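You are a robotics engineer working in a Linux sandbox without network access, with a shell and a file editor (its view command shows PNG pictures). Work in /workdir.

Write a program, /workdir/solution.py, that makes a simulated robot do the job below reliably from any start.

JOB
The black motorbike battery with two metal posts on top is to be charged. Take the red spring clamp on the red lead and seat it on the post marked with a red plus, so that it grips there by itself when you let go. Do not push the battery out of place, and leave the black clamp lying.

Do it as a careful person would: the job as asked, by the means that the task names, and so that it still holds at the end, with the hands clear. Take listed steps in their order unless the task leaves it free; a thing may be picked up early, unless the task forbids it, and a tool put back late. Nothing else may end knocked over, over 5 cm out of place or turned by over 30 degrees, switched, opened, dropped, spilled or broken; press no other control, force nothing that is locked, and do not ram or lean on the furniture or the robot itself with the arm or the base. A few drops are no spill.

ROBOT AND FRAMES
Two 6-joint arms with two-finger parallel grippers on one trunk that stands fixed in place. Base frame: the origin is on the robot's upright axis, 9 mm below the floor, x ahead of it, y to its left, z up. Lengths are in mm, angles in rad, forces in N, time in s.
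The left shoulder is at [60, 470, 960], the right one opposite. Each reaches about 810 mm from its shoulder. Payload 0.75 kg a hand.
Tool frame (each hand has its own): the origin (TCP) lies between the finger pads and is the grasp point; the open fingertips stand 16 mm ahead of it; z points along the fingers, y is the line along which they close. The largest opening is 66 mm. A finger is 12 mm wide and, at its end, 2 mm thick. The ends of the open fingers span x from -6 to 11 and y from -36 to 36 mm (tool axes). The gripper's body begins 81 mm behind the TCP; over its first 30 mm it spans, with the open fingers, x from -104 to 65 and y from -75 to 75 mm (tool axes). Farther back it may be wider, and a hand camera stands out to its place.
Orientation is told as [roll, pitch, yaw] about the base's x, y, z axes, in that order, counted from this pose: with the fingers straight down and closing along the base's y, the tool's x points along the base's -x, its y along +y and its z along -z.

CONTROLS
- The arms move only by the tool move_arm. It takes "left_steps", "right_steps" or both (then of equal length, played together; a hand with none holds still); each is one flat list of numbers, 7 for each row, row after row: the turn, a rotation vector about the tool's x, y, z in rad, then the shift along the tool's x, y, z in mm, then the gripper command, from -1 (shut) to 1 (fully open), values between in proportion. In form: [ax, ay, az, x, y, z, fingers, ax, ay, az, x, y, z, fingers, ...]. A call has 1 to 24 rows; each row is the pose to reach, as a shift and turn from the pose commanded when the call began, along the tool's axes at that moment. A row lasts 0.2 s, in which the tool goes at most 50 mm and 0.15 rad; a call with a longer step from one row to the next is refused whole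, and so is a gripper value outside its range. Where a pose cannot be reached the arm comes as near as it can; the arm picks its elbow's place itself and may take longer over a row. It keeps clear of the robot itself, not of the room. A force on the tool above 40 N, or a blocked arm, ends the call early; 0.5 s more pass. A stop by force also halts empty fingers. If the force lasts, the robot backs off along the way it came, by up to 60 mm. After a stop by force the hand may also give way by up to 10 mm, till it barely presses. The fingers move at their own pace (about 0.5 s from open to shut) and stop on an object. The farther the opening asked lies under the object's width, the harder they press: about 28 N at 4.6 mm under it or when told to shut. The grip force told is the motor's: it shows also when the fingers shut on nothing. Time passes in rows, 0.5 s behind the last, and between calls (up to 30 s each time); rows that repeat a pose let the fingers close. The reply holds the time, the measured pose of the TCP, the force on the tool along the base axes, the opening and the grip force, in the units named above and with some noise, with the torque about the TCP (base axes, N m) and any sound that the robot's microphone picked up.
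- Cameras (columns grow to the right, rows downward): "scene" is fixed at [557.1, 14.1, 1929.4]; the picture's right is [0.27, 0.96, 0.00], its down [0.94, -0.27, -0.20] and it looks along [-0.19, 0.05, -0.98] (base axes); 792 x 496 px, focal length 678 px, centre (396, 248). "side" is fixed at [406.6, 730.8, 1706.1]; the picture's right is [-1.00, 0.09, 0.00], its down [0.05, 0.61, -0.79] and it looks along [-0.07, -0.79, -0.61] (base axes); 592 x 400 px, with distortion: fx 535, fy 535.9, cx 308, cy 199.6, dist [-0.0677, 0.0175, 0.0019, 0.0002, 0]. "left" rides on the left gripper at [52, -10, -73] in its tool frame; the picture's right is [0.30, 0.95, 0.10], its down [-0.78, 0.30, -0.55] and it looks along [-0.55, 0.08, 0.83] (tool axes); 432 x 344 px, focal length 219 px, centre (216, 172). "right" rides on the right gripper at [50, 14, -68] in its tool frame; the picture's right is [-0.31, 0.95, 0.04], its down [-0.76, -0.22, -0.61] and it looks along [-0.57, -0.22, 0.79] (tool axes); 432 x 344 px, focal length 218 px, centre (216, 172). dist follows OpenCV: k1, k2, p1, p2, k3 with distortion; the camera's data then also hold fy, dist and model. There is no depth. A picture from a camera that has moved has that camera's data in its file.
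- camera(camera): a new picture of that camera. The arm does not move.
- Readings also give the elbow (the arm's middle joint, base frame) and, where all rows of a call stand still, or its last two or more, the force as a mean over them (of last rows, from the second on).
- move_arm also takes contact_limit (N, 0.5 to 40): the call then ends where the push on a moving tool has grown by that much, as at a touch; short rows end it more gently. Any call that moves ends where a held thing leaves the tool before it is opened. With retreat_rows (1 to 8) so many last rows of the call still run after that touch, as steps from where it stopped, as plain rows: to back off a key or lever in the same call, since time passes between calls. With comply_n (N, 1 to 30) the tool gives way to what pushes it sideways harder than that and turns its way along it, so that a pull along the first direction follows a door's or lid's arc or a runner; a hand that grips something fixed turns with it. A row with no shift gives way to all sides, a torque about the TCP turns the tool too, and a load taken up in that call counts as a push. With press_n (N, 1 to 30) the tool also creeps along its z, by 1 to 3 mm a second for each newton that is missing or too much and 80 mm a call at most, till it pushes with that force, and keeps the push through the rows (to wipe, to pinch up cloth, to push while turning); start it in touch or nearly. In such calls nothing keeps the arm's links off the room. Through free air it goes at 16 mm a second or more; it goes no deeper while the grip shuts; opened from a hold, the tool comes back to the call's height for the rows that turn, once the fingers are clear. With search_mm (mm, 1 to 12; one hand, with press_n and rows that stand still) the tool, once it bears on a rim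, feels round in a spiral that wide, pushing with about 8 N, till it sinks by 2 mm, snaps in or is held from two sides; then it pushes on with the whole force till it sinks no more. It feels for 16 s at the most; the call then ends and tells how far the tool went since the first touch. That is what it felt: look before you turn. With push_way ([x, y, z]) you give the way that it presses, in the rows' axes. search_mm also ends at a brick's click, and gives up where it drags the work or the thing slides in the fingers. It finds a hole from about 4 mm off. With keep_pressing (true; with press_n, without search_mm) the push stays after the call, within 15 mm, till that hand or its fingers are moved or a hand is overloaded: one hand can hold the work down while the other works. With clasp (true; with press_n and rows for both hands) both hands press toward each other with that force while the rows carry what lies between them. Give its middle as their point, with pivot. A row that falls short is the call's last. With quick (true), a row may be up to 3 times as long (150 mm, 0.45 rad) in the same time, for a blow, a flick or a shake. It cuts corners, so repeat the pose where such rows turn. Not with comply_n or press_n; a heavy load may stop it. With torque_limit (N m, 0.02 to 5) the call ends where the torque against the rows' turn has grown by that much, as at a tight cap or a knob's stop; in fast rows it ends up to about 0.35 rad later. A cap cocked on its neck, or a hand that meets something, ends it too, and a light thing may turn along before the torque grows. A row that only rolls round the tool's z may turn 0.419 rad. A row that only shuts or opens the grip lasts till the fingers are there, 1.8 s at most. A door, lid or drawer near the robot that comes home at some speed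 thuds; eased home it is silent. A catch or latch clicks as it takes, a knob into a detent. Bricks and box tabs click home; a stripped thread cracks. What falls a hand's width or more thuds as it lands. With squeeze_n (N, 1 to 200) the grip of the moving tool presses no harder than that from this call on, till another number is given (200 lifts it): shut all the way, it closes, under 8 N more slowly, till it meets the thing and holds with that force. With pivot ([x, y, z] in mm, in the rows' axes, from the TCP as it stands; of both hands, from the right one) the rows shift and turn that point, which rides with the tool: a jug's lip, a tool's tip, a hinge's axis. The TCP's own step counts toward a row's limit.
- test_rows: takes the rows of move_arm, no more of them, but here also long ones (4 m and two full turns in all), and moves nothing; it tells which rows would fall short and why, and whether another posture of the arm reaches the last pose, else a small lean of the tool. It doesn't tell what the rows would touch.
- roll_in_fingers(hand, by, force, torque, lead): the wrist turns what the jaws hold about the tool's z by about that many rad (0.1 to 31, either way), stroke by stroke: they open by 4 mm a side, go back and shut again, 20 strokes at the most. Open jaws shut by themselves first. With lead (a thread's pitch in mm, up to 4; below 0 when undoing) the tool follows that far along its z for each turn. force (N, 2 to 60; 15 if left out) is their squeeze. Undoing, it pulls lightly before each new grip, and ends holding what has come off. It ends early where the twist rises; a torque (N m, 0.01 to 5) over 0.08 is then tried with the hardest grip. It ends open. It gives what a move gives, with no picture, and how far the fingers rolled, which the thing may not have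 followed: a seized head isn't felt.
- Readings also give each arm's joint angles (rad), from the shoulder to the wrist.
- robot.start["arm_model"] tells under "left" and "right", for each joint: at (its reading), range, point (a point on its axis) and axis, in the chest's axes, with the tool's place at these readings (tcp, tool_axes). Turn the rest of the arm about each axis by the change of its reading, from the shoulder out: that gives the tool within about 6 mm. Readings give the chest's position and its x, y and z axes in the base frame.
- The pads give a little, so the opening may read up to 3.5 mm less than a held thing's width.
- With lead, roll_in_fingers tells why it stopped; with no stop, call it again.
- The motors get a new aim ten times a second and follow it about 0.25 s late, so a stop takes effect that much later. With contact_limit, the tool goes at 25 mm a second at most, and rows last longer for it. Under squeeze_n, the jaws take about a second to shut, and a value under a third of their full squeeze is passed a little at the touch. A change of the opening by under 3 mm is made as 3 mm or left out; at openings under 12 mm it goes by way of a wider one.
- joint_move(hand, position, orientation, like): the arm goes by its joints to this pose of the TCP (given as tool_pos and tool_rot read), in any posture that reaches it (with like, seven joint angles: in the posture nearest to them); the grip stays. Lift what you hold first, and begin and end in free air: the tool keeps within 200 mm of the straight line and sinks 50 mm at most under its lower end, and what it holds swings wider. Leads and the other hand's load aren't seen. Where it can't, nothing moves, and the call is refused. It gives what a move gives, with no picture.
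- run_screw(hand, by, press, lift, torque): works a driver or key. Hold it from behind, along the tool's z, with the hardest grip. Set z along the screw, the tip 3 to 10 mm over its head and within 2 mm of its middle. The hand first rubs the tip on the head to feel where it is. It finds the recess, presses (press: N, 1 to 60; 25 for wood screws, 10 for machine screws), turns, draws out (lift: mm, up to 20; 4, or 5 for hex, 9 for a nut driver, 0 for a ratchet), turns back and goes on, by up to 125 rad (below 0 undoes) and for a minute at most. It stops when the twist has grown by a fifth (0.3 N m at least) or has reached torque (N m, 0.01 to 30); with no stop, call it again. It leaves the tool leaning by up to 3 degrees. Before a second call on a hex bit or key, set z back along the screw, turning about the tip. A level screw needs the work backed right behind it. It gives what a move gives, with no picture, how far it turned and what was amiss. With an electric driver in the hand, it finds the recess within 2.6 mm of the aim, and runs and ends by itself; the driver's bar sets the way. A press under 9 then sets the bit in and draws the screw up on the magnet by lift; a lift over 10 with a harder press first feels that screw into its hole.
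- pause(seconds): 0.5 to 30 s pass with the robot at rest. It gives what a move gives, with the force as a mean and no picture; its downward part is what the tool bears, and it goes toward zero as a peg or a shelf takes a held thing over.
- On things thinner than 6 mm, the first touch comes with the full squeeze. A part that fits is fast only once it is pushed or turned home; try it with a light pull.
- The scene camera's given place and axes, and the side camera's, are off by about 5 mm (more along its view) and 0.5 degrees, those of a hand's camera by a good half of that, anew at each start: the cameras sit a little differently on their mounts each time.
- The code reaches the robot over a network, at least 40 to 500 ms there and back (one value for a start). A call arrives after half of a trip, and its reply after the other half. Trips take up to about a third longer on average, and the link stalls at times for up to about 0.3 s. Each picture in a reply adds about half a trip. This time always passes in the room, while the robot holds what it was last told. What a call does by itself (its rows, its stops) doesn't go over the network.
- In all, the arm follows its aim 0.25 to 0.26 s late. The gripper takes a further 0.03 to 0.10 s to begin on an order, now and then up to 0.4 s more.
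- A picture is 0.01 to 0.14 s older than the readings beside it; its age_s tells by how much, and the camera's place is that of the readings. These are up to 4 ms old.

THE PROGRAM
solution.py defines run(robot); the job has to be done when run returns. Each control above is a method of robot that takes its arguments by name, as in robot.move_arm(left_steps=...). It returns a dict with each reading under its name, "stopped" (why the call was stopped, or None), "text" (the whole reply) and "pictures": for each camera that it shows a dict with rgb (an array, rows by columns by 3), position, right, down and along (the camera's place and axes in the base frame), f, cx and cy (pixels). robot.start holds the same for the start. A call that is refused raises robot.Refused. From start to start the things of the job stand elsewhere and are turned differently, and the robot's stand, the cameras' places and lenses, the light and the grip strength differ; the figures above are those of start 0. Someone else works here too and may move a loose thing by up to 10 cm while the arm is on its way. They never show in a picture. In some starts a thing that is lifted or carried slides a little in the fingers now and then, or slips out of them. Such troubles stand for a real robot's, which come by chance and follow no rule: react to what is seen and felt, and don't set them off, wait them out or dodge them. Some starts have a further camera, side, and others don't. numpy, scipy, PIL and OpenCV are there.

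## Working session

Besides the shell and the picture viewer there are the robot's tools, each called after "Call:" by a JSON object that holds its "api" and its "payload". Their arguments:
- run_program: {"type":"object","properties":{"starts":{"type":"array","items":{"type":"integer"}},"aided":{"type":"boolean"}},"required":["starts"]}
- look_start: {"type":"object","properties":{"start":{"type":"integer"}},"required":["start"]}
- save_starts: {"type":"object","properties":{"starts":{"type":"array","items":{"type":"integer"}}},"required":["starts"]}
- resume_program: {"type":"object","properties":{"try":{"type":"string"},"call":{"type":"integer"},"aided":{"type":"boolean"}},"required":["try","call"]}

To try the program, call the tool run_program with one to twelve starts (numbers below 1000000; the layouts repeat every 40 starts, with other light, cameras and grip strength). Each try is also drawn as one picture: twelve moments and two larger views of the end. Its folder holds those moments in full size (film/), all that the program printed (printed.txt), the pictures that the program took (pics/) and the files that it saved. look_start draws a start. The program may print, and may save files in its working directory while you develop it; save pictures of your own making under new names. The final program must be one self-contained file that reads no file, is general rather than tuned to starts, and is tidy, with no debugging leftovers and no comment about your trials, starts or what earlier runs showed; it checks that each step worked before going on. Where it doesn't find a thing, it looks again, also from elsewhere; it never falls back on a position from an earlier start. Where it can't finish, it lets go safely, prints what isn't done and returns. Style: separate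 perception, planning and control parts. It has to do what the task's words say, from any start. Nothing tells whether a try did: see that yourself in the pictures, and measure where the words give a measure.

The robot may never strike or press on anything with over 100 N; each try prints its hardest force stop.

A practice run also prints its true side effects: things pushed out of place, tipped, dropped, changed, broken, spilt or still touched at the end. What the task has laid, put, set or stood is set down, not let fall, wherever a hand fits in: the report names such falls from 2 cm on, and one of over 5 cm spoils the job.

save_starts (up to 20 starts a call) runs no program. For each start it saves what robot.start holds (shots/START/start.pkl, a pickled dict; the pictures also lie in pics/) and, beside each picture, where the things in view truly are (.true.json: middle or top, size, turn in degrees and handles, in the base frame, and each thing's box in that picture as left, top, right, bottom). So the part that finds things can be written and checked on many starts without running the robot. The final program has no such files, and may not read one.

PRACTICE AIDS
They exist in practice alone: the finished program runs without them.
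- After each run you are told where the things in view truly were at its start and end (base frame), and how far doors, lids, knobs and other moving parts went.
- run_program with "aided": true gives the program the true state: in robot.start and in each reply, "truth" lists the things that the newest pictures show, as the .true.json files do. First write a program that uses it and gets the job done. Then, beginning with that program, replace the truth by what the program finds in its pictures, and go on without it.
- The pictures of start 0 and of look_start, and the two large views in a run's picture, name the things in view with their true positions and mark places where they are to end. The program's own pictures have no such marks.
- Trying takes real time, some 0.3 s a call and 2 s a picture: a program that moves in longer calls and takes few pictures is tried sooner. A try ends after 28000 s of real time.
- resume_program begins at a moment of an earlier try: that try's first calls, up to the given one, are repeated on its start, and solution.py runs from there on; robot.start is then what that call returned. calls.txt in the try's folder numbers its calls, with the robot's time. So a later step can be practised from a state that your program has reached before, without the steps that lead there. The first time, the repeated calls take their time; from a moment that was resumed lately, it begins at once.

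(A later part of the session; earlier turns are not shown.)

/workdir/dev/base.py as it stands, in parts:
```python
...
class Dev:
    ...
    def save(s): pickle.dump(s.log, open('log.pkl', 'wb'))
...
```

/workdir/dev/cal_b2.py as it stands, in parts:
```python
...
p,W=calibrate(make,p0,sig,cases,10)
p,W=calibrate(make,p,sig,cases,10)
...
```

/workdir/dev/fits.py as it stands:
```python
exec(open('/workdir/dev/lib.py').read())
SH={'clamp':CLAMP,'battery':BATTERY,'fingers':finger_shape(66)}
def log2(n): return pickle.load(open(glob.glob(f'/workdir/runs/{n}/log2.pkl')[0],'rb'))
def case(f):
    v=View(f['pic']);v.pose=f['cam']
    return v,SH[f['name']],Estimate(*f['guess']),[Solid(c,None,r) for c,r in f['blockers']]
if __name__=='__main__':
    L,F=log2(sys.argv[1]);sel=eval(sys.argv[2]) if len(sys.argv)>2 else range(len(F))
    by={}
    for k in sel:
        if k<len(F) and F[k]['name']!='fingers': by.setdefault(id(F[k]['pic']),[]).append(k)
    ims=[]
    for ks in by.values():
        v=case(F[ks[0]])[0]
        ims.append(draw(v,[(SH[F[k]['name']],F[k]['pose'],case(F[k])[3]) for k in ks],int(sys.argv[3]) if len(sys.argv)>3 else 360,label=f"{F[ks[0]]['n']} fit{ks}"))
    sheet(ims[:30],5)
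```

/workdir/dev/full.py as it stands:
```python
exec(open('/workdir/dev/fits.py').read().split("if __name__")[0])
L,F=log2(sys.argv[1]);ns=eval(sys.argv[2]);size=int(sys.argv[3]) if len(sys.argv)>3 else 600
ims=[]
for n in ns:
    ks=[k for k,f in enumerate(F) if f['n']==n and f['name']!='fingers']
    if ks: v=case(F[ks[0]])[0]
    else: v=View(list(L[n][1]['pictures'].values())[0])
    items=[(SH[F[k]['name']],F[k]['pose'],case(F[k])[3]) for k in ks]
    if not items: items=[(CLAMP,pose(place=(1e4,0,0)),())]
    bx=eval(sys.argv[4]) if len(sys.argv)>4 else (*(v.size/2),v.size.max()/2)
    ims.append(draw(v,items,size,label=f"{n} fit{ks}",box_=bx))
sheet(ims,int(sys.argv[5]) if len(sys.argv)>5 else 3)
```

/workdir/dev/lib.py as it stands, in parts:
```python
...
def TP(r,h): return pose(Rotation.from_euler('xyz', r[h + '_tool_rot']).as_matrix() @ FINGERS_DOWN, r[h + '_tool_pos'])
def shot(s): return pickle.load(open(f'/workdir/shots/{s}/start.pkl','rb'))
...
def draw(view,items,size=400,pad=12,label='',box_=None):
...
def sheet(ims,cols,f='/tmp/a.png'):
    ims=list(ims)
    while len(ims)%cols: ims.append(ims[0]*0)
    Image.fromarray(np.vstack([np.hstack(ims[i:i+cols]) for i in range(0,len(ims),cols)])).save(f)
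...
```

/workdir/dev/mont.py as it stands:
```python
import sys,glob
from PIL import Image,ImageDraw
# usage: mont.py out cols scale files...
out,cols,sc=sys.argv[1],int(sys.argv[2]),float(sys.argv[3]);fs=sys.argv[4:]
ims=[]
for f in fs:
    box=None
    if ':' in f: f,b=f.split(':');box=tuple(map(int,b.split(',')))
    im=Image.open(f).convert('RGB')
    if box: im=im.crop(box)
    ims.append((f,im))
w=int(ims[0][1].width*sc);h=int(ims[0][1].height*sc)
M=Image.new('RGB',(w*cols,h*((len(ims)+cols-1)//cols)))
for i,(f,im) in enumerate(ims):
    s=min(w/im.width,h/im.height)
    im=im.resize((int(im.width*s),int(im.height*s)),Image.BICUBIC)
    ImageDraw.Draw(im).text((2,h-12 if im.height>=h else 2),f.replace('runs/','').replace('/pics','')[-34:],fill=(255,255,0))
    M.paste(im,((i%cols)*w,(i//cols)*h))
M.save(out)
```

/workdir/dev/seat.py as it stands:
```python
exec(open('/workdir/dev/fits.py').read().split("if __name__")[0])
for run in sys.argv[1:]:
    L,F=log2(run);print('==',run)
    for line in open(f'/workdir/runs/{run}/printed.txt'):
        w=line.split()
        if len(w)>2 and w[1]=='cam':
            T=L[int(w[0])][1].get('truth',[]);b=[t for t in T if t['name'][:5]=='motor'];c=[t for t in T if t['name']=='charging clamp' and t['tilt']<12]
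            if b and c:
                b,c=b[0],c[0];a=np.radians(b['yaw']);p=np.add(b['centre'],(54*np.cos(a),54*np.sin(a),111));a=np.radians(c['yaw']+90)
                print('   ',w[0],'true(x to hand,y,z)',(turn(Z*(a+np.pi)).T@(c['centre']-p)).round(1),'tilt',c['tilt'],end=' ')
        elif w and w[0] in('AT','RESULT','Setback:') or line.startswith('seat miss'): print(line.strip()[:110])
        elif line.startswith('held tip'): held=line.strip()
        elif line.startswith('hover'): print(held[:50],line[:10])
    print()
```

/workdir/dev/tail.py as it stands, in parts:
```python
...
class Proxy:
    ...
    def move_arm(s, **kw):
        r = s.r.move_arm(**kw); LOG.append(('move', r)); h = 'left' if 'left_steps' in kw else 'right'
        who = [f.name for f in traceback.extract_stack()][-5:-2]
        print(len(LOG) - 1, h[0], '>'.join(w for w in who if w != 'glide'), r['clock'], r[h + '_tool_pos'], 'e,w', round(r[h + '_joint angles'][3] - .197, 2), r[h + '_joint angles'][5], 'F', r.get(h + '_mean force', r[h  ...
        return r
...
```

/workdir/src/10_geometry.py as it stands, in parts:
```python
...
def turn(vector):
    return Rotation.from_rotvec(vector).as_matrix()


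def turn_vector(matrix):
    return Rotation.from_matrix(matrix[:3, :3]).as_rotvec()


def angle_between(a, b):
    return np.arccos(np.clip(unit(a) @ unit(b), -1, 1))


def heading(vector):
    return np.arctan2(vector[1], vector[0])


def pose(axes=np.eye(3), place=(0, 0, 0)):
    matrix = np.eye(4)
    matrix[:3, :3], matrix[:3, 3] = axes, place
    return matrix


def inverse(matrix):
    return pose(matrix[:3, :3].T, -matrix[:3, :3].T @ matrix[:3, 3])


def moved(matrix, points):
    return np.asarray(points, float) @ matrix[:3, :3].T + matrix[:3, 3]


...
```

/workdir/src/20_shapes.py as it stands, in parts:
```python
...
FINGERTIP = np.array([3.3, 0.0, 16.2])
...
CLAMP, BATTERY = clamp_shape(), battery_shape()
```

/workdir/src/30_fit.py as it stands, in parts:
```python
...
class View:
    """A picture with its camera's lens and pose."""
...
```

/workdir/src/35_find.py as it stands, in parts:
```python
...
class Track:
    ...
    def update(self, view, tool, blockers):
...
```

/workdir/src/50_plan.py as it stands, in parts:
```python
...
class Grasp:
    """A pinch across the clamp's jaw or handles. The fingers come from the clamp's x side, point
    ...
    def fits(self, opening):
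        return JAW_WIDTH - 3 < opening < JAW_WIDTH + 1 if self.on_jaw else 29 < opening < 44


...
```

```bash
cd /workdir && sed -i "s/,end=' ')/)/" dev/seat.py; python dev/seat.py 017_start5 017_start14 | tail -42; grep -E "^(4[4-9]|5[0-9]|6[01]) " runs/017_start14/printed.txt | cut -c1-130;  grep -E "battery \[" runs/017_start[25]/printed.txt | cut -c1-150
```

```text
    41 true(x to hand,y,z) [-5.6 -4.4 15. ] tilt 6
    43 true(x to hand,y,z) [-3.3 -2.7  7. ] tilt 4
seat miss [ 2.18 -1.22  5.49] battery axis [-0.04 -0.02  1.  ]
AT [5.36 0.52 3.68]
    45 true(x to hand,y,z) [-6.9 -5.   5. ] tilt 3
RESULT (5, 0, 0) 23.7121717778731 [-16.44  10.31  30.84]
    51 true(x to hand,y,z) [-7.  -4.9  1. ] tilt 2
AT [5.16 0.73 5.18]
    57 true(x to hand,y,z) [-8.1 -5.8  8. ] tilt 3
RESULT (3.5, 0, 0) 21.49837839594285 [-6.48  4.87 31.99]
    62 true(x to hand,y,z) [-6.9 -5.   1. ] tilt 2
AT [2.24 0.34 4.19]
    66 true(x to hand,y,z) [-4.5 -3.5  7. ] tilt 2
RESULT (2, 0, 0) 22.626403319982565 [ 1.45 -0.3  34.32]
    71 true(x to hand,y,z) [-3.7 -4.7  1. ] tilt 2
AT [-0.07  0.09  4.72]
    77 true(x to hand,y,z) [-2.6 -3.9  7. ] tilt 2
RESULT (0.5, 0, 0) 12.0 [-2.43  1.42 18.79] snap
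    80 true(x to hand,y,z) [-1.6 -4.1  2. ] tilt 2

== 017_start14
held tip [-7.73  0.52  6.61] [-0.01 -0.21 -0.1 ] 0 hover 22.4
    24 true(x to hand,y,z) [ 1.7  6.3 29. ] tilt 4
    26 true(x to hand,y,z) [-2.6  2.5 21. ] tilt 1
seat miss [-1.66  2.42 19.53] battery axis [0.07 0.06 1.  ]
AT [5.61 0.3  4.92]
    31 true(x to hand,y,z) [5.4 2.  6. ] tilt 1
RESULT (5, 0, 0) 21.32700984744951 [-7.55  8.37 32.14]
    36 true(x to hand,y,z) [5.3 2.1 1. ] tilt 0
AT [3.58 0.18 4.43]
    39 true(x to hand,y,z) [4.3 1.1 7. ] tilt 0
RESULT (3.5, 0, 0) 21.913541489610214 [-7.4   7.32 33.39]
    44 true(x to hand,y,z) [3.3 1.2 1. ] tilt 0
AT [1.04 0.13 4.14]
    47 true(x to hand,y,z) [1.3 1.3 8. ] tilt 0
RESULT (2, 0, 0) 21.542701414542954 [-5.99  7.34 32.74]
    52 true(x to hand,y,z) [2.3 2.2 1. ] tilt 0
AT [0.62 0.7  3.85]
    57 true(x to hand,y,z) [1.3 1.3 8. ] tilt 0
RESULT (0.5, 0, 0) 18.0 [-4.41 -1.03 25.19] snap
    61 true(x to hand,y,z) [-0.8  0.4  1. ] tilt 0

44 cam left ([354.0, -52.0, 1062.0], -177.0, 0) ([407.0, -71.0, 950.0], 163.0, 0)
45 l seat>press 113.6 [369.6, -37.4, 1043.1] e,w 1.48 0.745 F [-1.46, -0.08, 3.81] gap 20.8  
46 l seat>settle 117.1 [370.2, -39.3, 1049.8] e,w 1.47 0.733 F [0.0, -0.2, 4.9] gap 20.8  
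47 cam left ([354.0, -54.0, 1069.0], -177.0, 0) ([407.0, -71.0, 950.0], 163.0, 0)
48 l seat>press 120.7 [369.5, -38.4, 1042.9] e,w 1.48 0.745 F [-2.12, 0.9, 12.45] gap 20.8  
49 l seat>press 123.4 [369.5, -38.4, 1042.9] e,w 1.48 0.745 F [-3.28, 2.8, 18.58] gap 20.8  
50 l seat>press 126.2 [369.6, -38.8, 1042.4] e,w 1.48 0.738 F [-8.26, 9.22, 27.26] gap 20.8  
51 l seat>press 128.3 [369.6, -38.9, 1042.5] e,w 1.48 0.738 F [-5.99, 7.34, 32.74] gap 20.8  
52 cam left ([353.0, -53.0, 1062.0], -177.0, 0) ([407.0, -71.0, 950.0], 163.0, 0)
53 l seat>press 134.3 [369.5, -38.6, 1042.0] e,w 1.48 0.742 F [2.52, -2.55, 3.51] gap 20.8  
54 l seat>settle 137.8 [371.3, -38.4, 1050.8] e,w 1.47 0.735 F [0.9, -0.6, 6.1] gap 20.8  
55 l seat>settle 141.2 [369.7, -41.1, 1048.4] e,w 1.47 0.738 F [0.9, -2.1, 6.0] gap 20.8  
56 l seat>settle 144.5 [369.7, -39.8, 1049.5] e,w 1.47 0.728 F [0.8, -2.0, 5.2] gap 20.8  
57 cam left ([354.0, -54.0, 1069.0], -177.0, 0) ([407.0, -71.0, 950.0], 163.0, 0)
58 l seat>press 148.1 [369.6, -40.6, 1043.1] e,w 1.47 0.742 F [-3.59, 1.42, 12.38] gap 20.8  
59 l seat>press 150.8 [369.9, -40.4, 1043.0] e,w 1.47 0.742 F [-6.27, 5.47, 19.73] gap 20.8  
60 l seat>press 153.6 [371.3, -40.9, 1041.9] e,w 1.47 0.73 F [-4.41, -1.03, 25.19] gap 20.8  snap
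61 cam left ([355.0, -56.0, 1062.0], -178.0, 0) ([407.0, -71.0, 950.0], 163.0, 0)
runs/017_start2/printed.txt:      fit2 battery [ 476.1   10.1 1011.8] d [ 1.5 -0.3 11.7] [-0.2 -0.6 -1.4] S [1.   0.72 1.   1.  ]
runs/017_start2/printed.txt:      fit15 battery [ 511.6   11.8 1006.9] d [ 4.8 -2.8 -4.8] [ 0.4  1.9 -2.7] S [0.18 0.35 0.36 0.54]
runs/017_start2/printed.txt:      fit16 battery [499.3  28.8 998.5] d [-11.  -26.3 -13.3] [ 1.3 -1.1 -1.8] S [0.24 0.32 0.47 0.89]
runs/017_start2/printed.txt:      fit18 battery [ 526.1    1.  1030.5] d [-32.6 -18.9  33. ] [-2.3  8.8 -0.4] S [0.34 0.51 0.33 0.47]
runs/017_start2/printed.txt:      fit20 battery [ 539.8   -0.6 1037.5] d [ -5.6 -13.2   6.1] [-0.9  1.1  1.3] S [0.15 0.83 0.17 0.17]
runs/017_start2/printed.txt:      fit22 battery [ 543.     0.3 1033.7] d [ 0.7 -3.2 -3.8] [ 0.1 -0.6  0.5] S [0.05 0.76 0.5  0.  ]
runs/017_start2/printed.txt:      fit23 battery [ 476.1    9.9 1012.2] d [ 1.5 -0.1 12.1] [-0.3 -0.6 -1.4] S [0.99 0.83 1.   1.  ]
runs/017_start5/printed.txt:      fit2 battery [470.3  39.6 999.8] d [ 0.4 -0.2 -0.1] [-0.9 -1.7 -3.2] S [1.   0.95 1.   1.  ]
runs/017_start5/printed.txt:      fit16 battery [470.4  39.6 999.9] d [ 0.4 -0.2 -0. ] [-0.9 -1.7 -3.2] S [1.   0.95 1.   1.  ]
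runs/017_start5/printed.txt:      fit30 battery [478.3  58.4 996.5] d [ 0.8 -1.  -3.4] [ 2.1 -1.9  3.8] S [0.51 0.9  1.   0.85]
runs/017_start5/printed.txt:      fit31 battery [442.   34.5 987. ] d [  0.4  -0.8 -12.9] [ 1.   2.3 -5.6] S [0.16 0.27 0.03 1.  ]
runs/017_start5/printed.txt:      fit33 battery [477.9  55.4 994.9] d [ 0.6 -3.  -1.5] [-0.3  0.  -0.4] S [0.13 0.85 1.   0.  ]
runs/017_start5/printed.txt:      fit35 battery [476.8  54.4 995.3] d [-0.7 -1.3  0.5] [-0.2 -0.3  0.7] S [0.08 0.76 1.   0.  ]
runs/017_start5/printed.txt:      fit37 battery [477.   54.8 996.2] d [0.  0.4 0.8] [ 0.1  0.2 -0.3] S [0.29 0.84 0.92 0.  ]
```

```bash
cd /workdir && grep -B8 -m1 "fit15 battery" runs/017_start2/printed.txt | cut -c1-150; grep -B8 -m1 "Setback" runs/017_start5/printed.txt | cut -c1-150; python dev/full.py 017_start2 "[19,21]" 620 "(216,172,216)" 2; cp /tmp/a.png /tmp/a1.png;  python dev/full.py 017_start5 "[17,37]" 620 "(216,172,216)" 2; python dev/mont.py /tmp/b.png 1 1 /tmp/a1.png /tmp/a.png
```

```text
15 cam left ([419.0, 140.0, 1063.0], -88.0, 101) ([487.0, 5.0, 954.0], -174.0, 0)
      fit13 clamp [ 373.4  137.3 1072.4] d [ 1.2 -0.2  0.2] [-2.3 -5.7  2.9] S [0.88 0.65]
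held tip [-6.83  0.48  6.07] [-0.   -0.16 -0.04] 0.7329545454545454
seat cost 0.23540499458661307 6.1086523819801535
16 l seat>travel 33.1 [387.9, 2.3, 1099.0] e,w 0.77 1.318 F [10.49, -24.62, 6.55] gap 21.1  
17 cam left ([416.0, 0.0, 1125.0], -95.0, 36) ([487.0, 5.0, 954.0], -174.0, 0)
      fit14 clamp [ 389.1    3.1 1084.2] d [-0.2  0.1  0.5] [ 0.6 -2.6 -2.1] S [0.93 0.87]
held tip [-6.34  0.25  5.86] [-0.01 -0.11 -0.01] 0.8262605042016806
      fit15 battery [ 511.6   11.8 1006.9] d [ 4.8 -2.8 -4.8] [ 0.4  1.9 -2.7] S [0.18 0.35 0.36 0.54]
15 cam left ([375.0, 197.0, 1057.0], -91.0, 94) ([480.0, 56.0, 948.0], -18.0, 2)
      fit14 clamp [ 332.9  199.5 1055.6] d [-0.2 -0.4 -0. ] [-0.6  1.4  1.4] S [0.83 0.72]
held tip [-4.97  0.27  5.9 ] [-0.03 -0.3  -0.04] 0.7750223331366378
seat cost 0.12843341784610943 2.007128639793479
16 l seat>travel 34.9 [508.5, 111.8, 1106.2] e,w 0.67 1.365 F [-16.8, 8.29, -8.04] gap 21.3  
17 cam left ([511.0, 90.0, 1130.0], -174.0, 33) ([480.0, 56.0, 948.0], -18.0, 2)
      fit15 clamp [ 507.4  112.5 1090.7] d [2.6 1.1 0.1] [ 0.3 -3.3 -0.3] S [0.76 0.59]
held tip [-7.2  -0.79  6.2 ] [-0.03 -0.24 -0.03] 0.7048806650576562
Setback: the battery is not where it wasTraceback (most recent call last):
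  File "/workdir/dev/full.py", line 7, in <module>
    else: v=View(list(L[n][1]['pictures'].values())[0])
                 ~~~~~~~~~~~~~~~~~~~~~~~~~~~~~~~~~~^^^
IndexError: list index out of range
```

View /tmp/b.png

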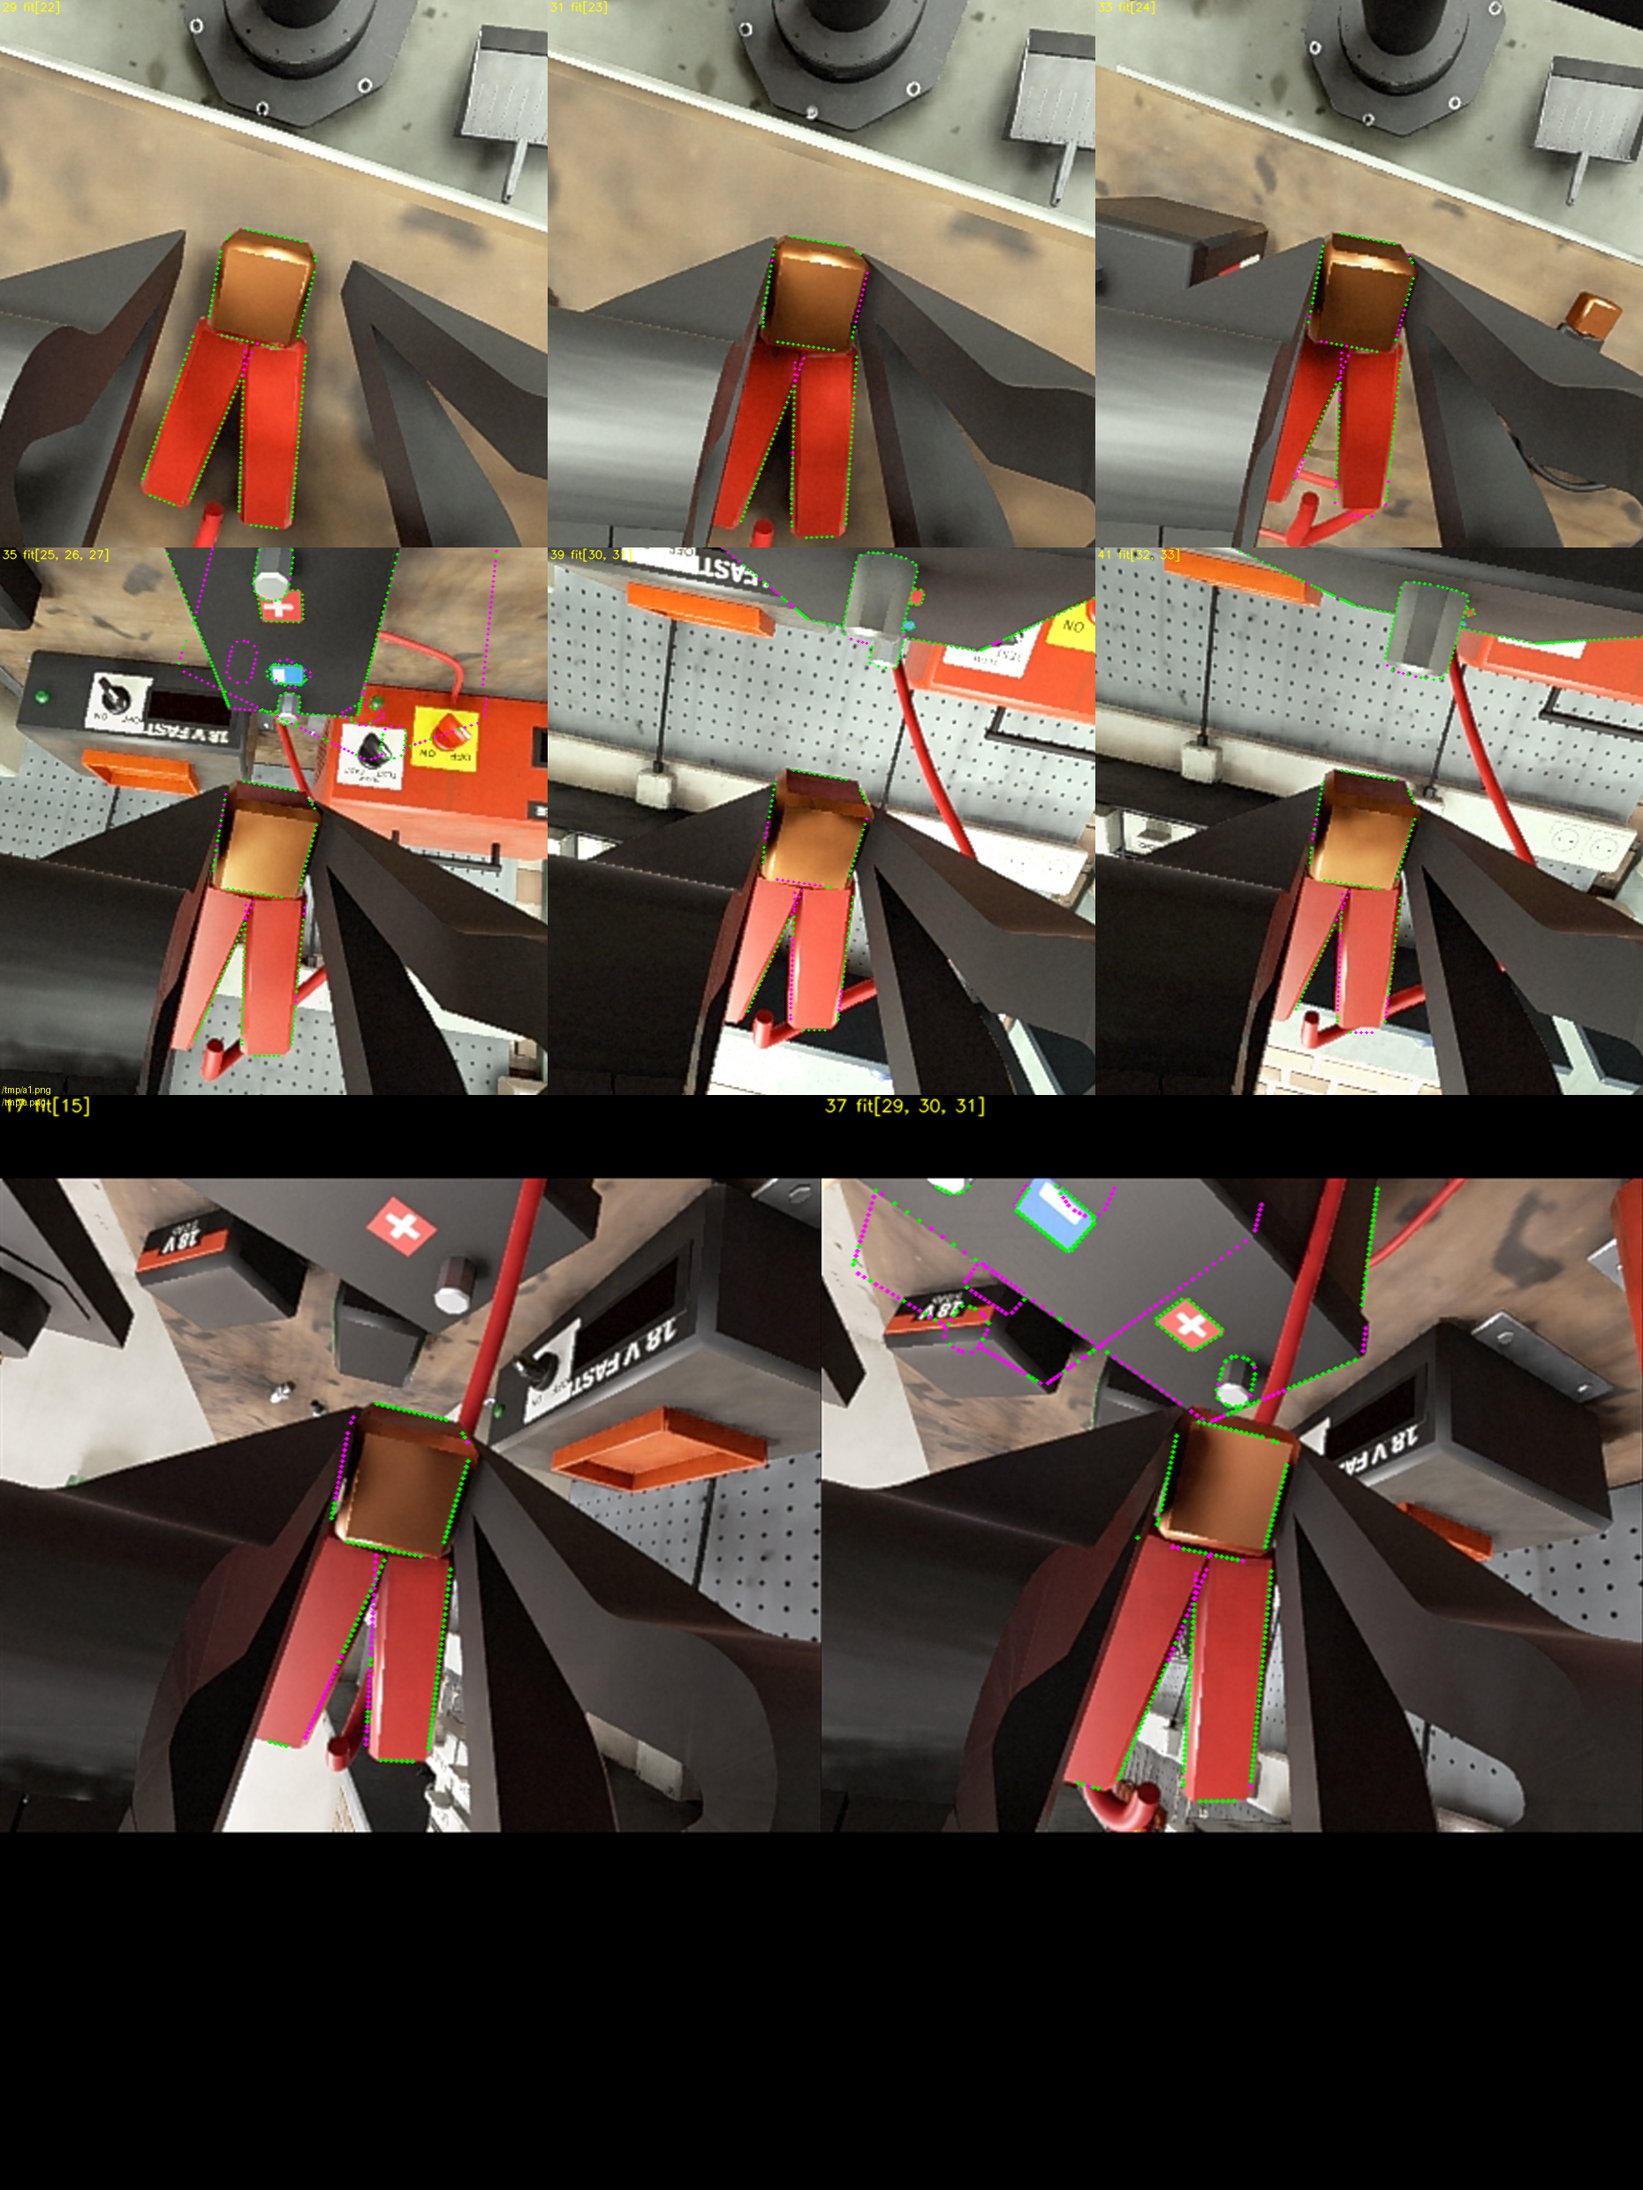

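```bash
cd /workdir && cat > dev/ev.py <<'E'
exec(open('/workdir/dev/fits.py').read().split("if __name__")[0])
def sequences(run):
    """lists of (n, view, tool, opening, truth, clampfit, batteryfits) from the last open look on"""
    L,F=log2(run);last=dict(L[0][1]);out=[];cur=None;pre=None
    given={h:inverse(TP(last,h))@View(last['pictures'][h]).pose for h in('left','right')}
    for n,(t,r) in enumerate(L):
        if t=='move': last.update(r)
        if t!='cam': continue
        h=list(r['pictures'])[0]
        fs=[f for f in F if f['n']==n and f['name']!='fingers']
        if h not in given or not fs: continue
        tool=View(r['pictures'][h]).pose@inverse(given[h]);gap=last[h+'_finger_gap']
        item=dict(n=n,run=run,h=h,view=case(fs[0])[0],tool=tool,gap=gap,truth=r.get('truth',[]),c=[f for f in fs if f['name']=='clamp'],b=sorted([f for f in fs if f['name']=='battery'],key=lambda f:-sum(f['support'])))
        if gap>30: pre,cur=item,None
        else:
            if cur is None: cur=[pre];out.append(cur)
            cur.append(item)
    return out
def true_rel(it):
    b=[t for t in it['truth'] if t['name'][:5]=='motor'];c=[t for t in it['truth'] if t['name']=='charging clamp' and t['centre'][2]>1000]
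    if b and c: return turn(Z*np.radians(b[0]['yaw'])).T@(np.subtract(c[0]['centre'],b[0]['centre']))-52*Z,c[0]['tilt'],b[0]['tilt']
if __name__=='__main__':
  for run in sys.argv[1:]:
    for seq in sequences(run):
        print('==',run,seq[0]['h'],'pre',moved(inverse(seq[0]['c'][0]['pose'])@seq[0]['tool'],FINGERTIP))
        for it in seq[1:8]:
            C=it['c'][0]['pose'];H=inverse(C)@it['tool'];s=f"{it['n']} tip {moved(H,FINGERTIP).round(1)} {turn_vector(H@inverse(Grasp(True,0).pose))}"
            if it['b'] and true_rel(it):
                B=it['b'][0]['pose'];rel,tilt,bt=true_rel(it);e=turn(Z*heading((inverse(B)@C)[:3,0])).T@(moved(inverse(B)@C,43*Z)-rel)
                s+=f" cam h {(inverse(B)@it['view'].pose)[2,3]:.0f} err {e.round(1)} tilt {angle_between(B[:3,2],C[:3,2])*57.3:.0f}/{tilt}({bt}) S {np.array(it['b'][0]['support']).round(1)}"
            print('  ',s)
E
python dev/ev.py 015_start2 015_start3 016_start2 017_start5 017_start7 017_start14
```

```text
== 015_start2 left pre [-8.15  1.61  6.01]
   13 tip [-5.8  0.1  5. ] [-0.04 -0.26  0.  ]
   15 tip [-5.7  0.4  5.1] [-0.02 -0.23 -0.01]
   17 tip [-7.5 -0.6  5.3] [-0.04 -0.21 -0.  ] cam h 109 err [-0.8  0.6 -3.2] tilt 37/39(0) S [0.6 0.8 1.  1. ]
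   19 tip [-7.8 -0.7  5.4] [-0.04 -0.2  -0.01] cam h 60 err [ 0.8 -0.8 -1.5] tilt 16/18(0) S [0.4 0.8 1.  1. ]
   21 tip [-7.8 -0.1  5.4] [-0.04 -0.19 -0.04] cam h 23 err [ 1.1 -1.  -0.7] tilt 3/4(0) S [0.5 0.8 0.9 1. ]
   23 tip [-8.2 -0.1  5.6] [-0.03 -0.18 -0.06] cam h 6 err [-0.1 -6.4 -1.9] tilt 3/1(0) S [0.5 0.6 0.7 0.6]
   26 tip [-8.4 -0.1  5.8] [-0.04 -0.18 -0.06] cam h -4 err [ 0.  -6.6 -3.5] tilt 0/3(0) S [0.4 0.8 0.  0. ]
== 015_start2 right pre [-8.12 -0.74  8.33]
   75 tip [-6.2 -0.3  7.3] [-0.01 -0.17  0.05]
   77 tip [-6.5 -0.4  7.4] [-0.01 -0.17  0.07]
   79 tip [-6.2 -0.3  7.2] [-0.01 -0.17  0.03] cam h 76 err [143.5  38.8 -27.2] tilt 27/34(0) S [0.1 0.4 0.2 0.4]
== 015_start3 left pre [-6.11  0.32  6.22]
   14 tip [-3.9  1.   5.8] [-0.   -0.26 -0.06]
== 015_start3 left pre [-6.44  0.37  6.35]
   30 tip [-4.4  1.1  5.8] [-0.   -0.25 -0.07]
   32 tip [-4.4  1.3  5.9] [ 0.   -0.29 -0.11]
   34 tip [-4.   1.1  5.8] [-0.01 -0.21 -0.09] cam h 130 err [-1.9  0.9 -1.7] tilt 36/38(0) S [0.5 1.  1.  1. ]
   36 tip [-5.4  0.9  6.1] [-0.02 -0.18 -0.1 ] cam h 60 err [-2.5  1.1 -1.9] tilt 18/18(0) S [0.6 1.  1.  1. ]
   38 tip [-6.3  0.9  6.3] [-0.02 -0.17 -0.12] cam h 21 err [-2.8  0.4 -1.5] tilt 4/3(0) S [0.8 0.9 1.  1. ]
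   41 tip [-7.   1.7  6.5] [ 0.   -0.17 -0.1 ] cam h 4 err [-0.4  0.6 -1.3] tilt 2/1(0) S [1.  0.8 1.  1. ]
   45 tip [-7.3  1.1  6.6] [ 0.   -0.17 -0.06] cam h -2 err [-0.6  0.4 -2.1] tilt 1/1(0) S [0.8 0.8 0.  0. ]
== 016_start2 left pre [-8.41  0.72  5.88]
   13 tip [-8.5  0.1  5.7] [ 0.   -0.23  0.03]
== 016_start2 left pre [-2.85  0.25  6.57]
   31 tip [-1.2  0.6  5. ] [-0.01 -0.32 -0.01]
   33 tip [-2.7  0.5  5.5] [-0.   -0.18 -0.07]
   35 tip [-1.2  0.2  5. ] [-0.01 -0.17 -0.03] cam h 128 err [-3.1 -2.7 -5. ] tilt 30/33(0) S [0.9 1.  1.  1. ]
   37 tip [-1.1  0.3  5.6] [-0.01 -0.12 -0.01] cam h 68 err [-3.1 -1.1 -2.2] tilt 20/23(0) S [0.7 1.  1.  1. ]
   39 tip [-1.2  0.2  7.6] [-0.01 -0.07 -0.01] cam h 25 err [-2.4  0.1 -0.8] tilt 5/8(0) S [0.8 0.9 1.  0.8]
   41 tip [-1.9  0.2  7.8] [-0.01 -0.08 -0.01] cam h 10 err [-1.6 -0.2 -1. ] tilt 0/3(0) S [1.  0.9 0.7 0.2]
== 017_start5 left pre [-7.7   0.92  6.76]
   13 tip [-5.  -0.2  6. ] [-0.03 -0.27 -0.01]
   15 tip [-5.   0.3  5.9] [-0.03 -0.3  -0.04]
   17 tip [-7.2 -0.8  6.2] [-0.03 -0.24 -0.03]
== 017_start5 left pre [-7.42 -0.27  5.16]
   32 tip [-1.8 -0.1  2.3] [-0.   -0.42  0.  ]
   34 tip [-0.5  0.2  5. ] [ 0.01 -0.48  0.  ]
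   37 tip [-0.4  0.1  2.2] [-0.01 -0.44 -0.01] cam h 124 err [-7.2 -6.6 -2.5] tilt 33/35(2) S [0.5 0.9 1.  0.8]
   39 tip [-0.4  0.1  3.7] [-0.   -0.45 -0.01] cam h 68 err [-2.7 -4.7 -0.4] tilt 16/19(2) S [0.1 0.9 1.  0. ]
   41 tip [-0.8 -0.1  3.8] [-0.01 -0.45 -0.  ] cam h 36 err [-2.5 -5.  -1. ] tilt 3/6(2) S [0.1 0.8 1.  0. ]
   43 tip [-2.4 -0.3  4.3] [-0.01 -0.44 -0.01] cam h 23 err [-1.8 -4.  -1.5] tilt 1/4(2) S [0.3 0.8 0.9 0. ]
== 017_start7 left pre [-8.64 -0.79  6.6 ]
   16 tip [-8.4  0.1  5.8] [ 0.02 -0.23  0.  ]
   18 tip [-7.8  0.3  5.7] [ 0.01 -0.24 -0.04]
   20 tip [-8.4 -0.3  5.8] [-0.   -0.22 -0.05] cam h 124 err [ 5.4  1.9 -2.6] tilt 36/39(0) S [0.4 0.9 1.  1. ]
   22 tip [-8.7 -0.5  5.9] [-0.01 -0.21 -0.04] cam h 60 err [ 2.7  0.3 -1.5] tilt 16/19(0) S [0.5 0.9 0.8 1. ]
   24 tip [-8.9 -0.5  6. ] [-0.01 -0.21 -0.03] cam h 32 err [ 3.3 -0.4  0.1] tilt 3/4(0) S [0.  0.8 1.  0. ]
   26 tip [-9.1 -0.4  6. ] [-0.01 -0.21 -0.03] cam h 18 err [ 4.1 -0.5 -1.1] tilt 0/2(0) S [0.1 0.7 1.  0. ]
== 017_start14 left pre [-8.12  0.17  7.29]
   16 tip [-6.   0.6  6.4] [ 0.03 -0.26  0.02]
   18 tip [-5.8  0.6  6.4] [ 0.02 -0.25 -0.02]
   20 tip [-7.7  0.5  6.6] [-0.01 -0.21 -0.1 ] cam h 115 err [-0.7 -0.2 -4. ] tilt 35/37(0) S [0.6 0.9 1.  1. ]
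   22 tip [-7.8  0.6  6.7] [-0.   -0.2  -0.09] cam h 58 err [-1.  -0.4 -2.8] tilt 18/19(0) S [0.9 0.9 1.  1. ]
   24 tip [-7.9  0.4  6.6] [-0.01 -0.21 -0.1 ] cam h 29 err [ 1.3 -0.7 -1.5] tilt 4/4(0) S [0.2 0.8 0.8 1. ]
   26 tip [-7.8  0.5  6.6] [ 0.  -0.2 -0.1] cam h 15 err [ 0.3  0.  -1.5] tilt 1/1(0) S [0.7 0.8 1.  0.9]
```

```bash
cd /workdir && cat > dev/full.py <<'E'
exec(open('/workdir/dev/fits.py').read().split("if __name__")[0])
# full.py size cols box run:n,n run:n
size,cols,bx=int(sys.argv[1]),int(sys.argv[2]),eval(sys.argv[3])
ims=[]
for a in sys.argv[4:]:
  run,ns=a.split(':');L,F=log2(run)
  for n in map(int,ns.split(',')):
    ks=[k for k,f in enumerate(F) if f['n']==n and f['name']!='fingers']
    ks=list({F[k]['name']:k for k in sorted(ks,key=lambda k:sum(F[k]['support']))}.values())
    if ks: v=case(F[ks[0]])[0]
    else: v=View(list(L[n][1]['pictures'].values())[0])
    items=[(SH[F[k]['name']],F[k]['pose'],case(F[k])[3]) for k in ks]
    if not items: items=[(CLAMP,v.pose@pose(place=(0,0,-500)),())]
    ims.append(draw(v,items,size,label=f"{run} {n} fit{ks}",box_=bx or (*(v.size/2),v.size.max()/2)))
sheet(ims,cols)
E
python dev/full.py 620 3 None 017_start7:20,22,24 017_start5:39 017_start14:24 017_start2:17
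```

```text
(no output)
```

View /tmp/a.png

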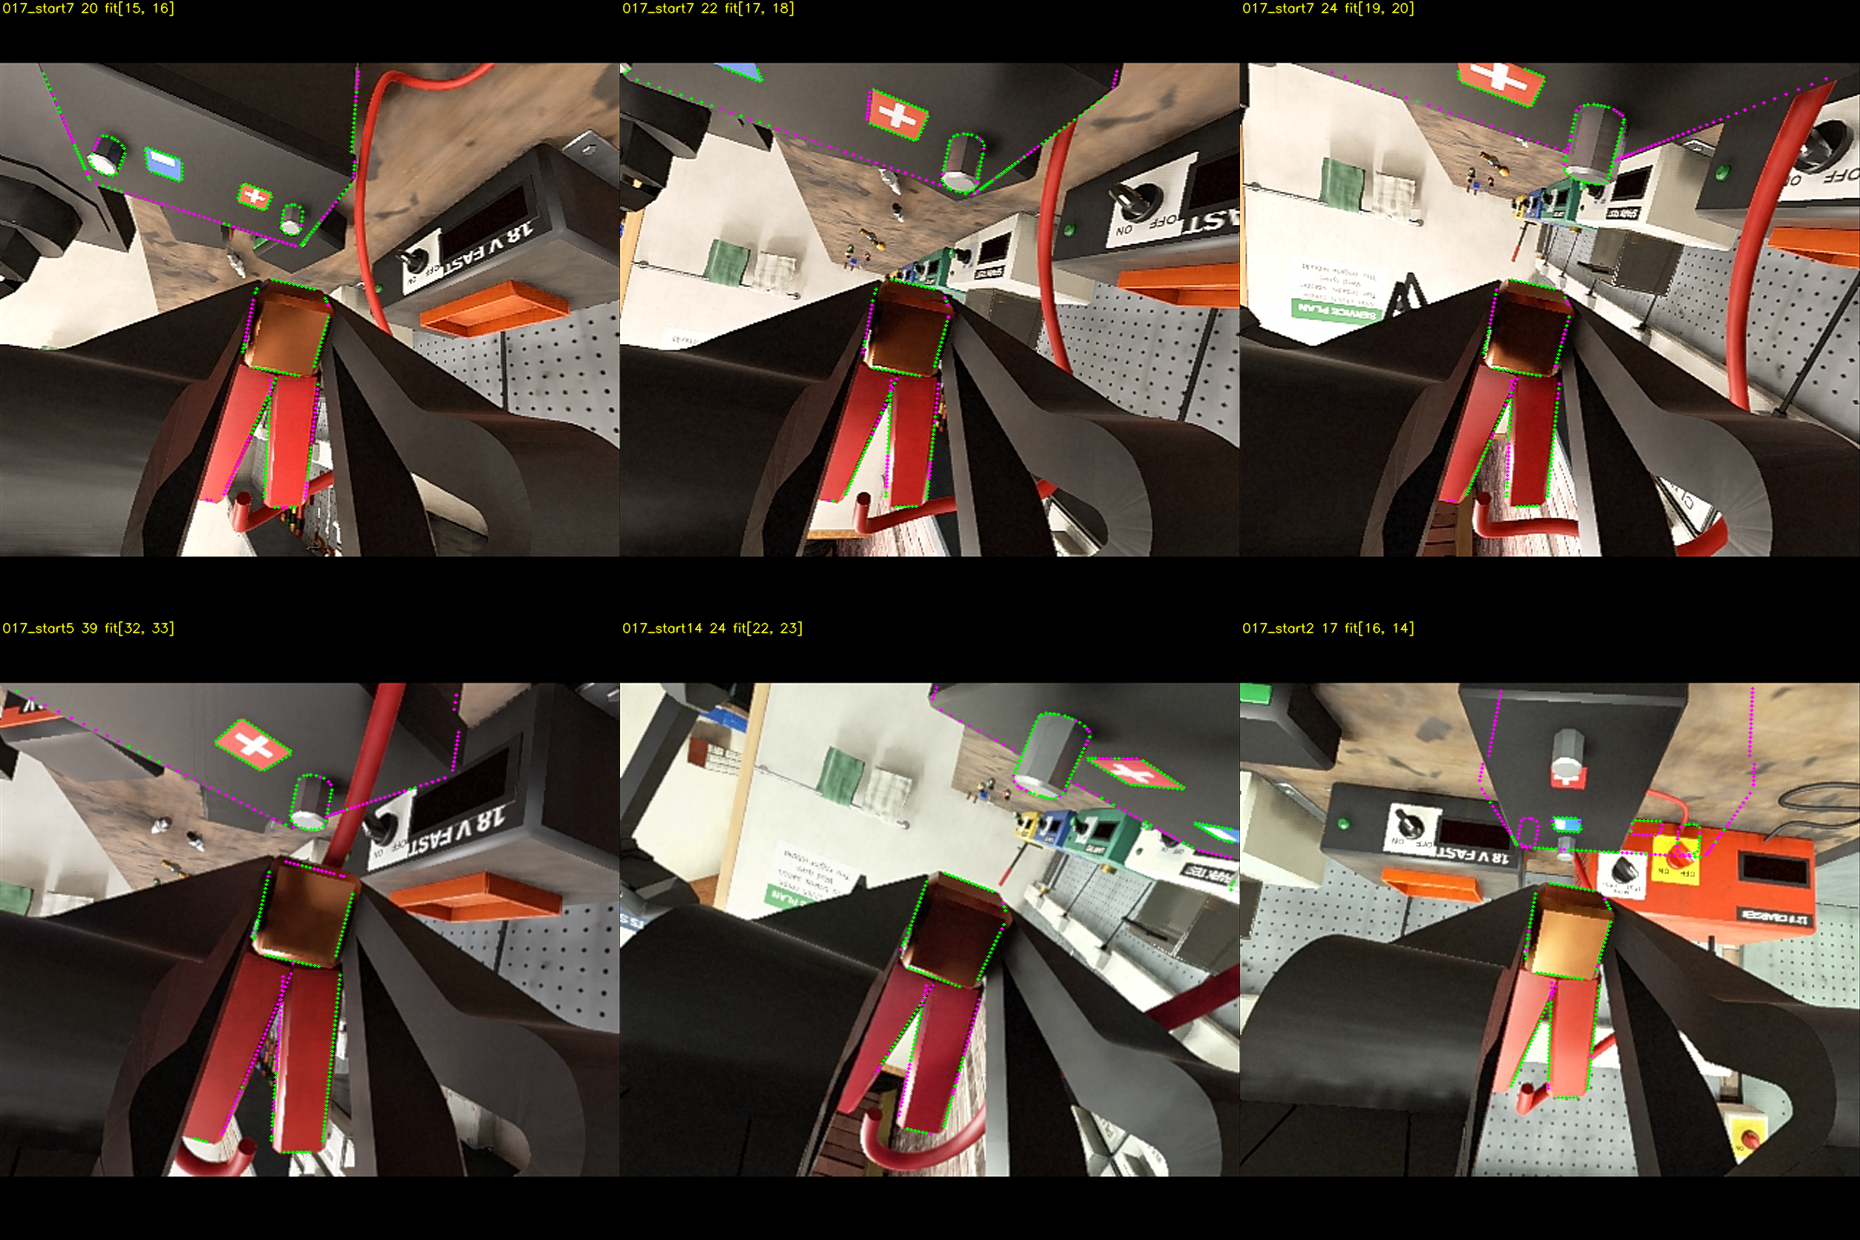

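```bash
cd /workdir && python - <<'E'
exec(open('dev/lib.py').read())
for s in range(20):
    d=shot(s)
    print(s,[(c[:2],round(p['f']),p.get('model',''),*np.round(p.get('dist',[]),2)[:2].tolist(),round(p['cx']),round(p['cy'])) for c,p in d['pictures'].items() if c in('left','right')],{p.get('model') for p in d['pictures'].values()})
E
cat dev/cal_b2.py; python dev/full.py 900 2 "(216,70,110)" 017_start14:24 017_start7:22 | cat; python -c "
from PIL import Image
Image.open('/tmp/a.png').crop((0,160,1800,740)).save('/tmp/a.png')"
```

```text
0 [('ri', 218, '', 216, 172), ('le', 219, '', 216, 172)] {None, 'radial'}
1 [('ri', 225, '', 216, 172), ('le', 233, '', 216, 172)] {None, 'radial'}
2 [('ri', 239, '', 216, 172), ('le', 224, '', 216, 172)] {None, 'radial'}
3 [('ri', 243, '', 216, 172), ('le', 231, '', 216, 172)] {None, 'radial'}
4 [('ri', 229, '', 216, 172), ('le', 222, '', 216, 172)] {None, 'radial'}
5 [('ri', 222, '', 216, 172), ('le', 248, '', 216, 172)] {None, 'radial'}
6 [('ri', 229, '', 216, 172), ('le', 203, '', 216, 172)] {None, 'radial'}
7 [('ri', 248, '', 216, 172), ('le', 203, '', 216, 172)] {None, 'radial'}
8 [('ri', 237, '', 216, 172), ('le', 226, '', 216, 172)] {None, 'radial'}
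9 [('ri', 254, '', 216, 172), ('le', 233, '', 216, 172)] {None, 'radial'}
10 [('ri', 225, '', 216, 172), ('le', 234, '', 216, 172)] {None, 'radial'}
11 [('ri', 218, '', 216, 172), ('le', 205, '', 216, 172)] {None, 'radial'}
12 [('ri', 203, '', 216, 172), ('le', 219, '', 216, 172)] {None, 'radial'}
13 [('ri', 229, '', 216, 172), ('le', 233, '', 216, 172)] {None, 'radial'}
14 [('ri', 236, '', 216, 172), ('le', 248, '', 216, 172)] {None, 'radial'}
15 [('ri', 212, '', 216, 172), ('le', 250, '', 216, 172)] {None, 'radial'}
16 [('ri', 236, '', 216, 172), ('le', 223, '', 216, 172)] {None, 'radial'}
17 [('ri', 231, '', 216, 172), ('le', 215, '', 216, 172)] {None, 'radial'}
18 [('ri', 241, '', 216, 172), ('le', 206, '', 216, 172)] {None, 'radial'}
19 [('ri', 210, '', 216, 172), ('le', 256, '', 216, 172)] {None, 'radial'}
exec(open('cal_b.py').read().split('p0=[150')[0])
def make(p,x=None):
    L,Wd,lh,pr,ph,px,ls,lx,lz,rl,a0,pr2,ins,lw=p
    S=[Solid(box((L-2*rl,Wd-2*rl,lh-2*rl),(0,0,-lh/2)),'lid',rl),Solid(box((L-2*rl-ins,Wd-2*rl-ins,120-lh),(0,0,-60-lh/2+rl+.1)),'lid',rl)]
    a=np.arange(8)*np.pi/4+a0
    for s,c in ((1,'red'),(-1,'blue')):
        S.append(Solid(np.array([[s*px+r*np.cos(t),r*np.sin(t),z] for t in a for z,r in ((0,pr),(ph,pr2))]),'metal'))
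        S.append(Solid(box((ls,lw,.1),(s*lx,0,lz)),c))
    return S
cases=[cases[k] for k in (0,1,6,10,18,19,22,24,25,26,29,32)]
p0=[150,87,14,7,15,54,19,27,.3,2,0,7,2,19]
sig=[.1,.3,2,1,2,1,1,1,.5,1,.3,1,2,1]
p,W=calibrate(make,p0,sig,cases,10)
p,W=calibrate(make,p,sig,cases,10)
sheet([draw(c[0],[(make(p),w,c[2])],450,label=str(k)+' '+c[3],box_=[*c[0].project(moved(w,[30,0,0])),80]) for k,(c,w) in enumerate(zip(cases,W))][:36],4)
```

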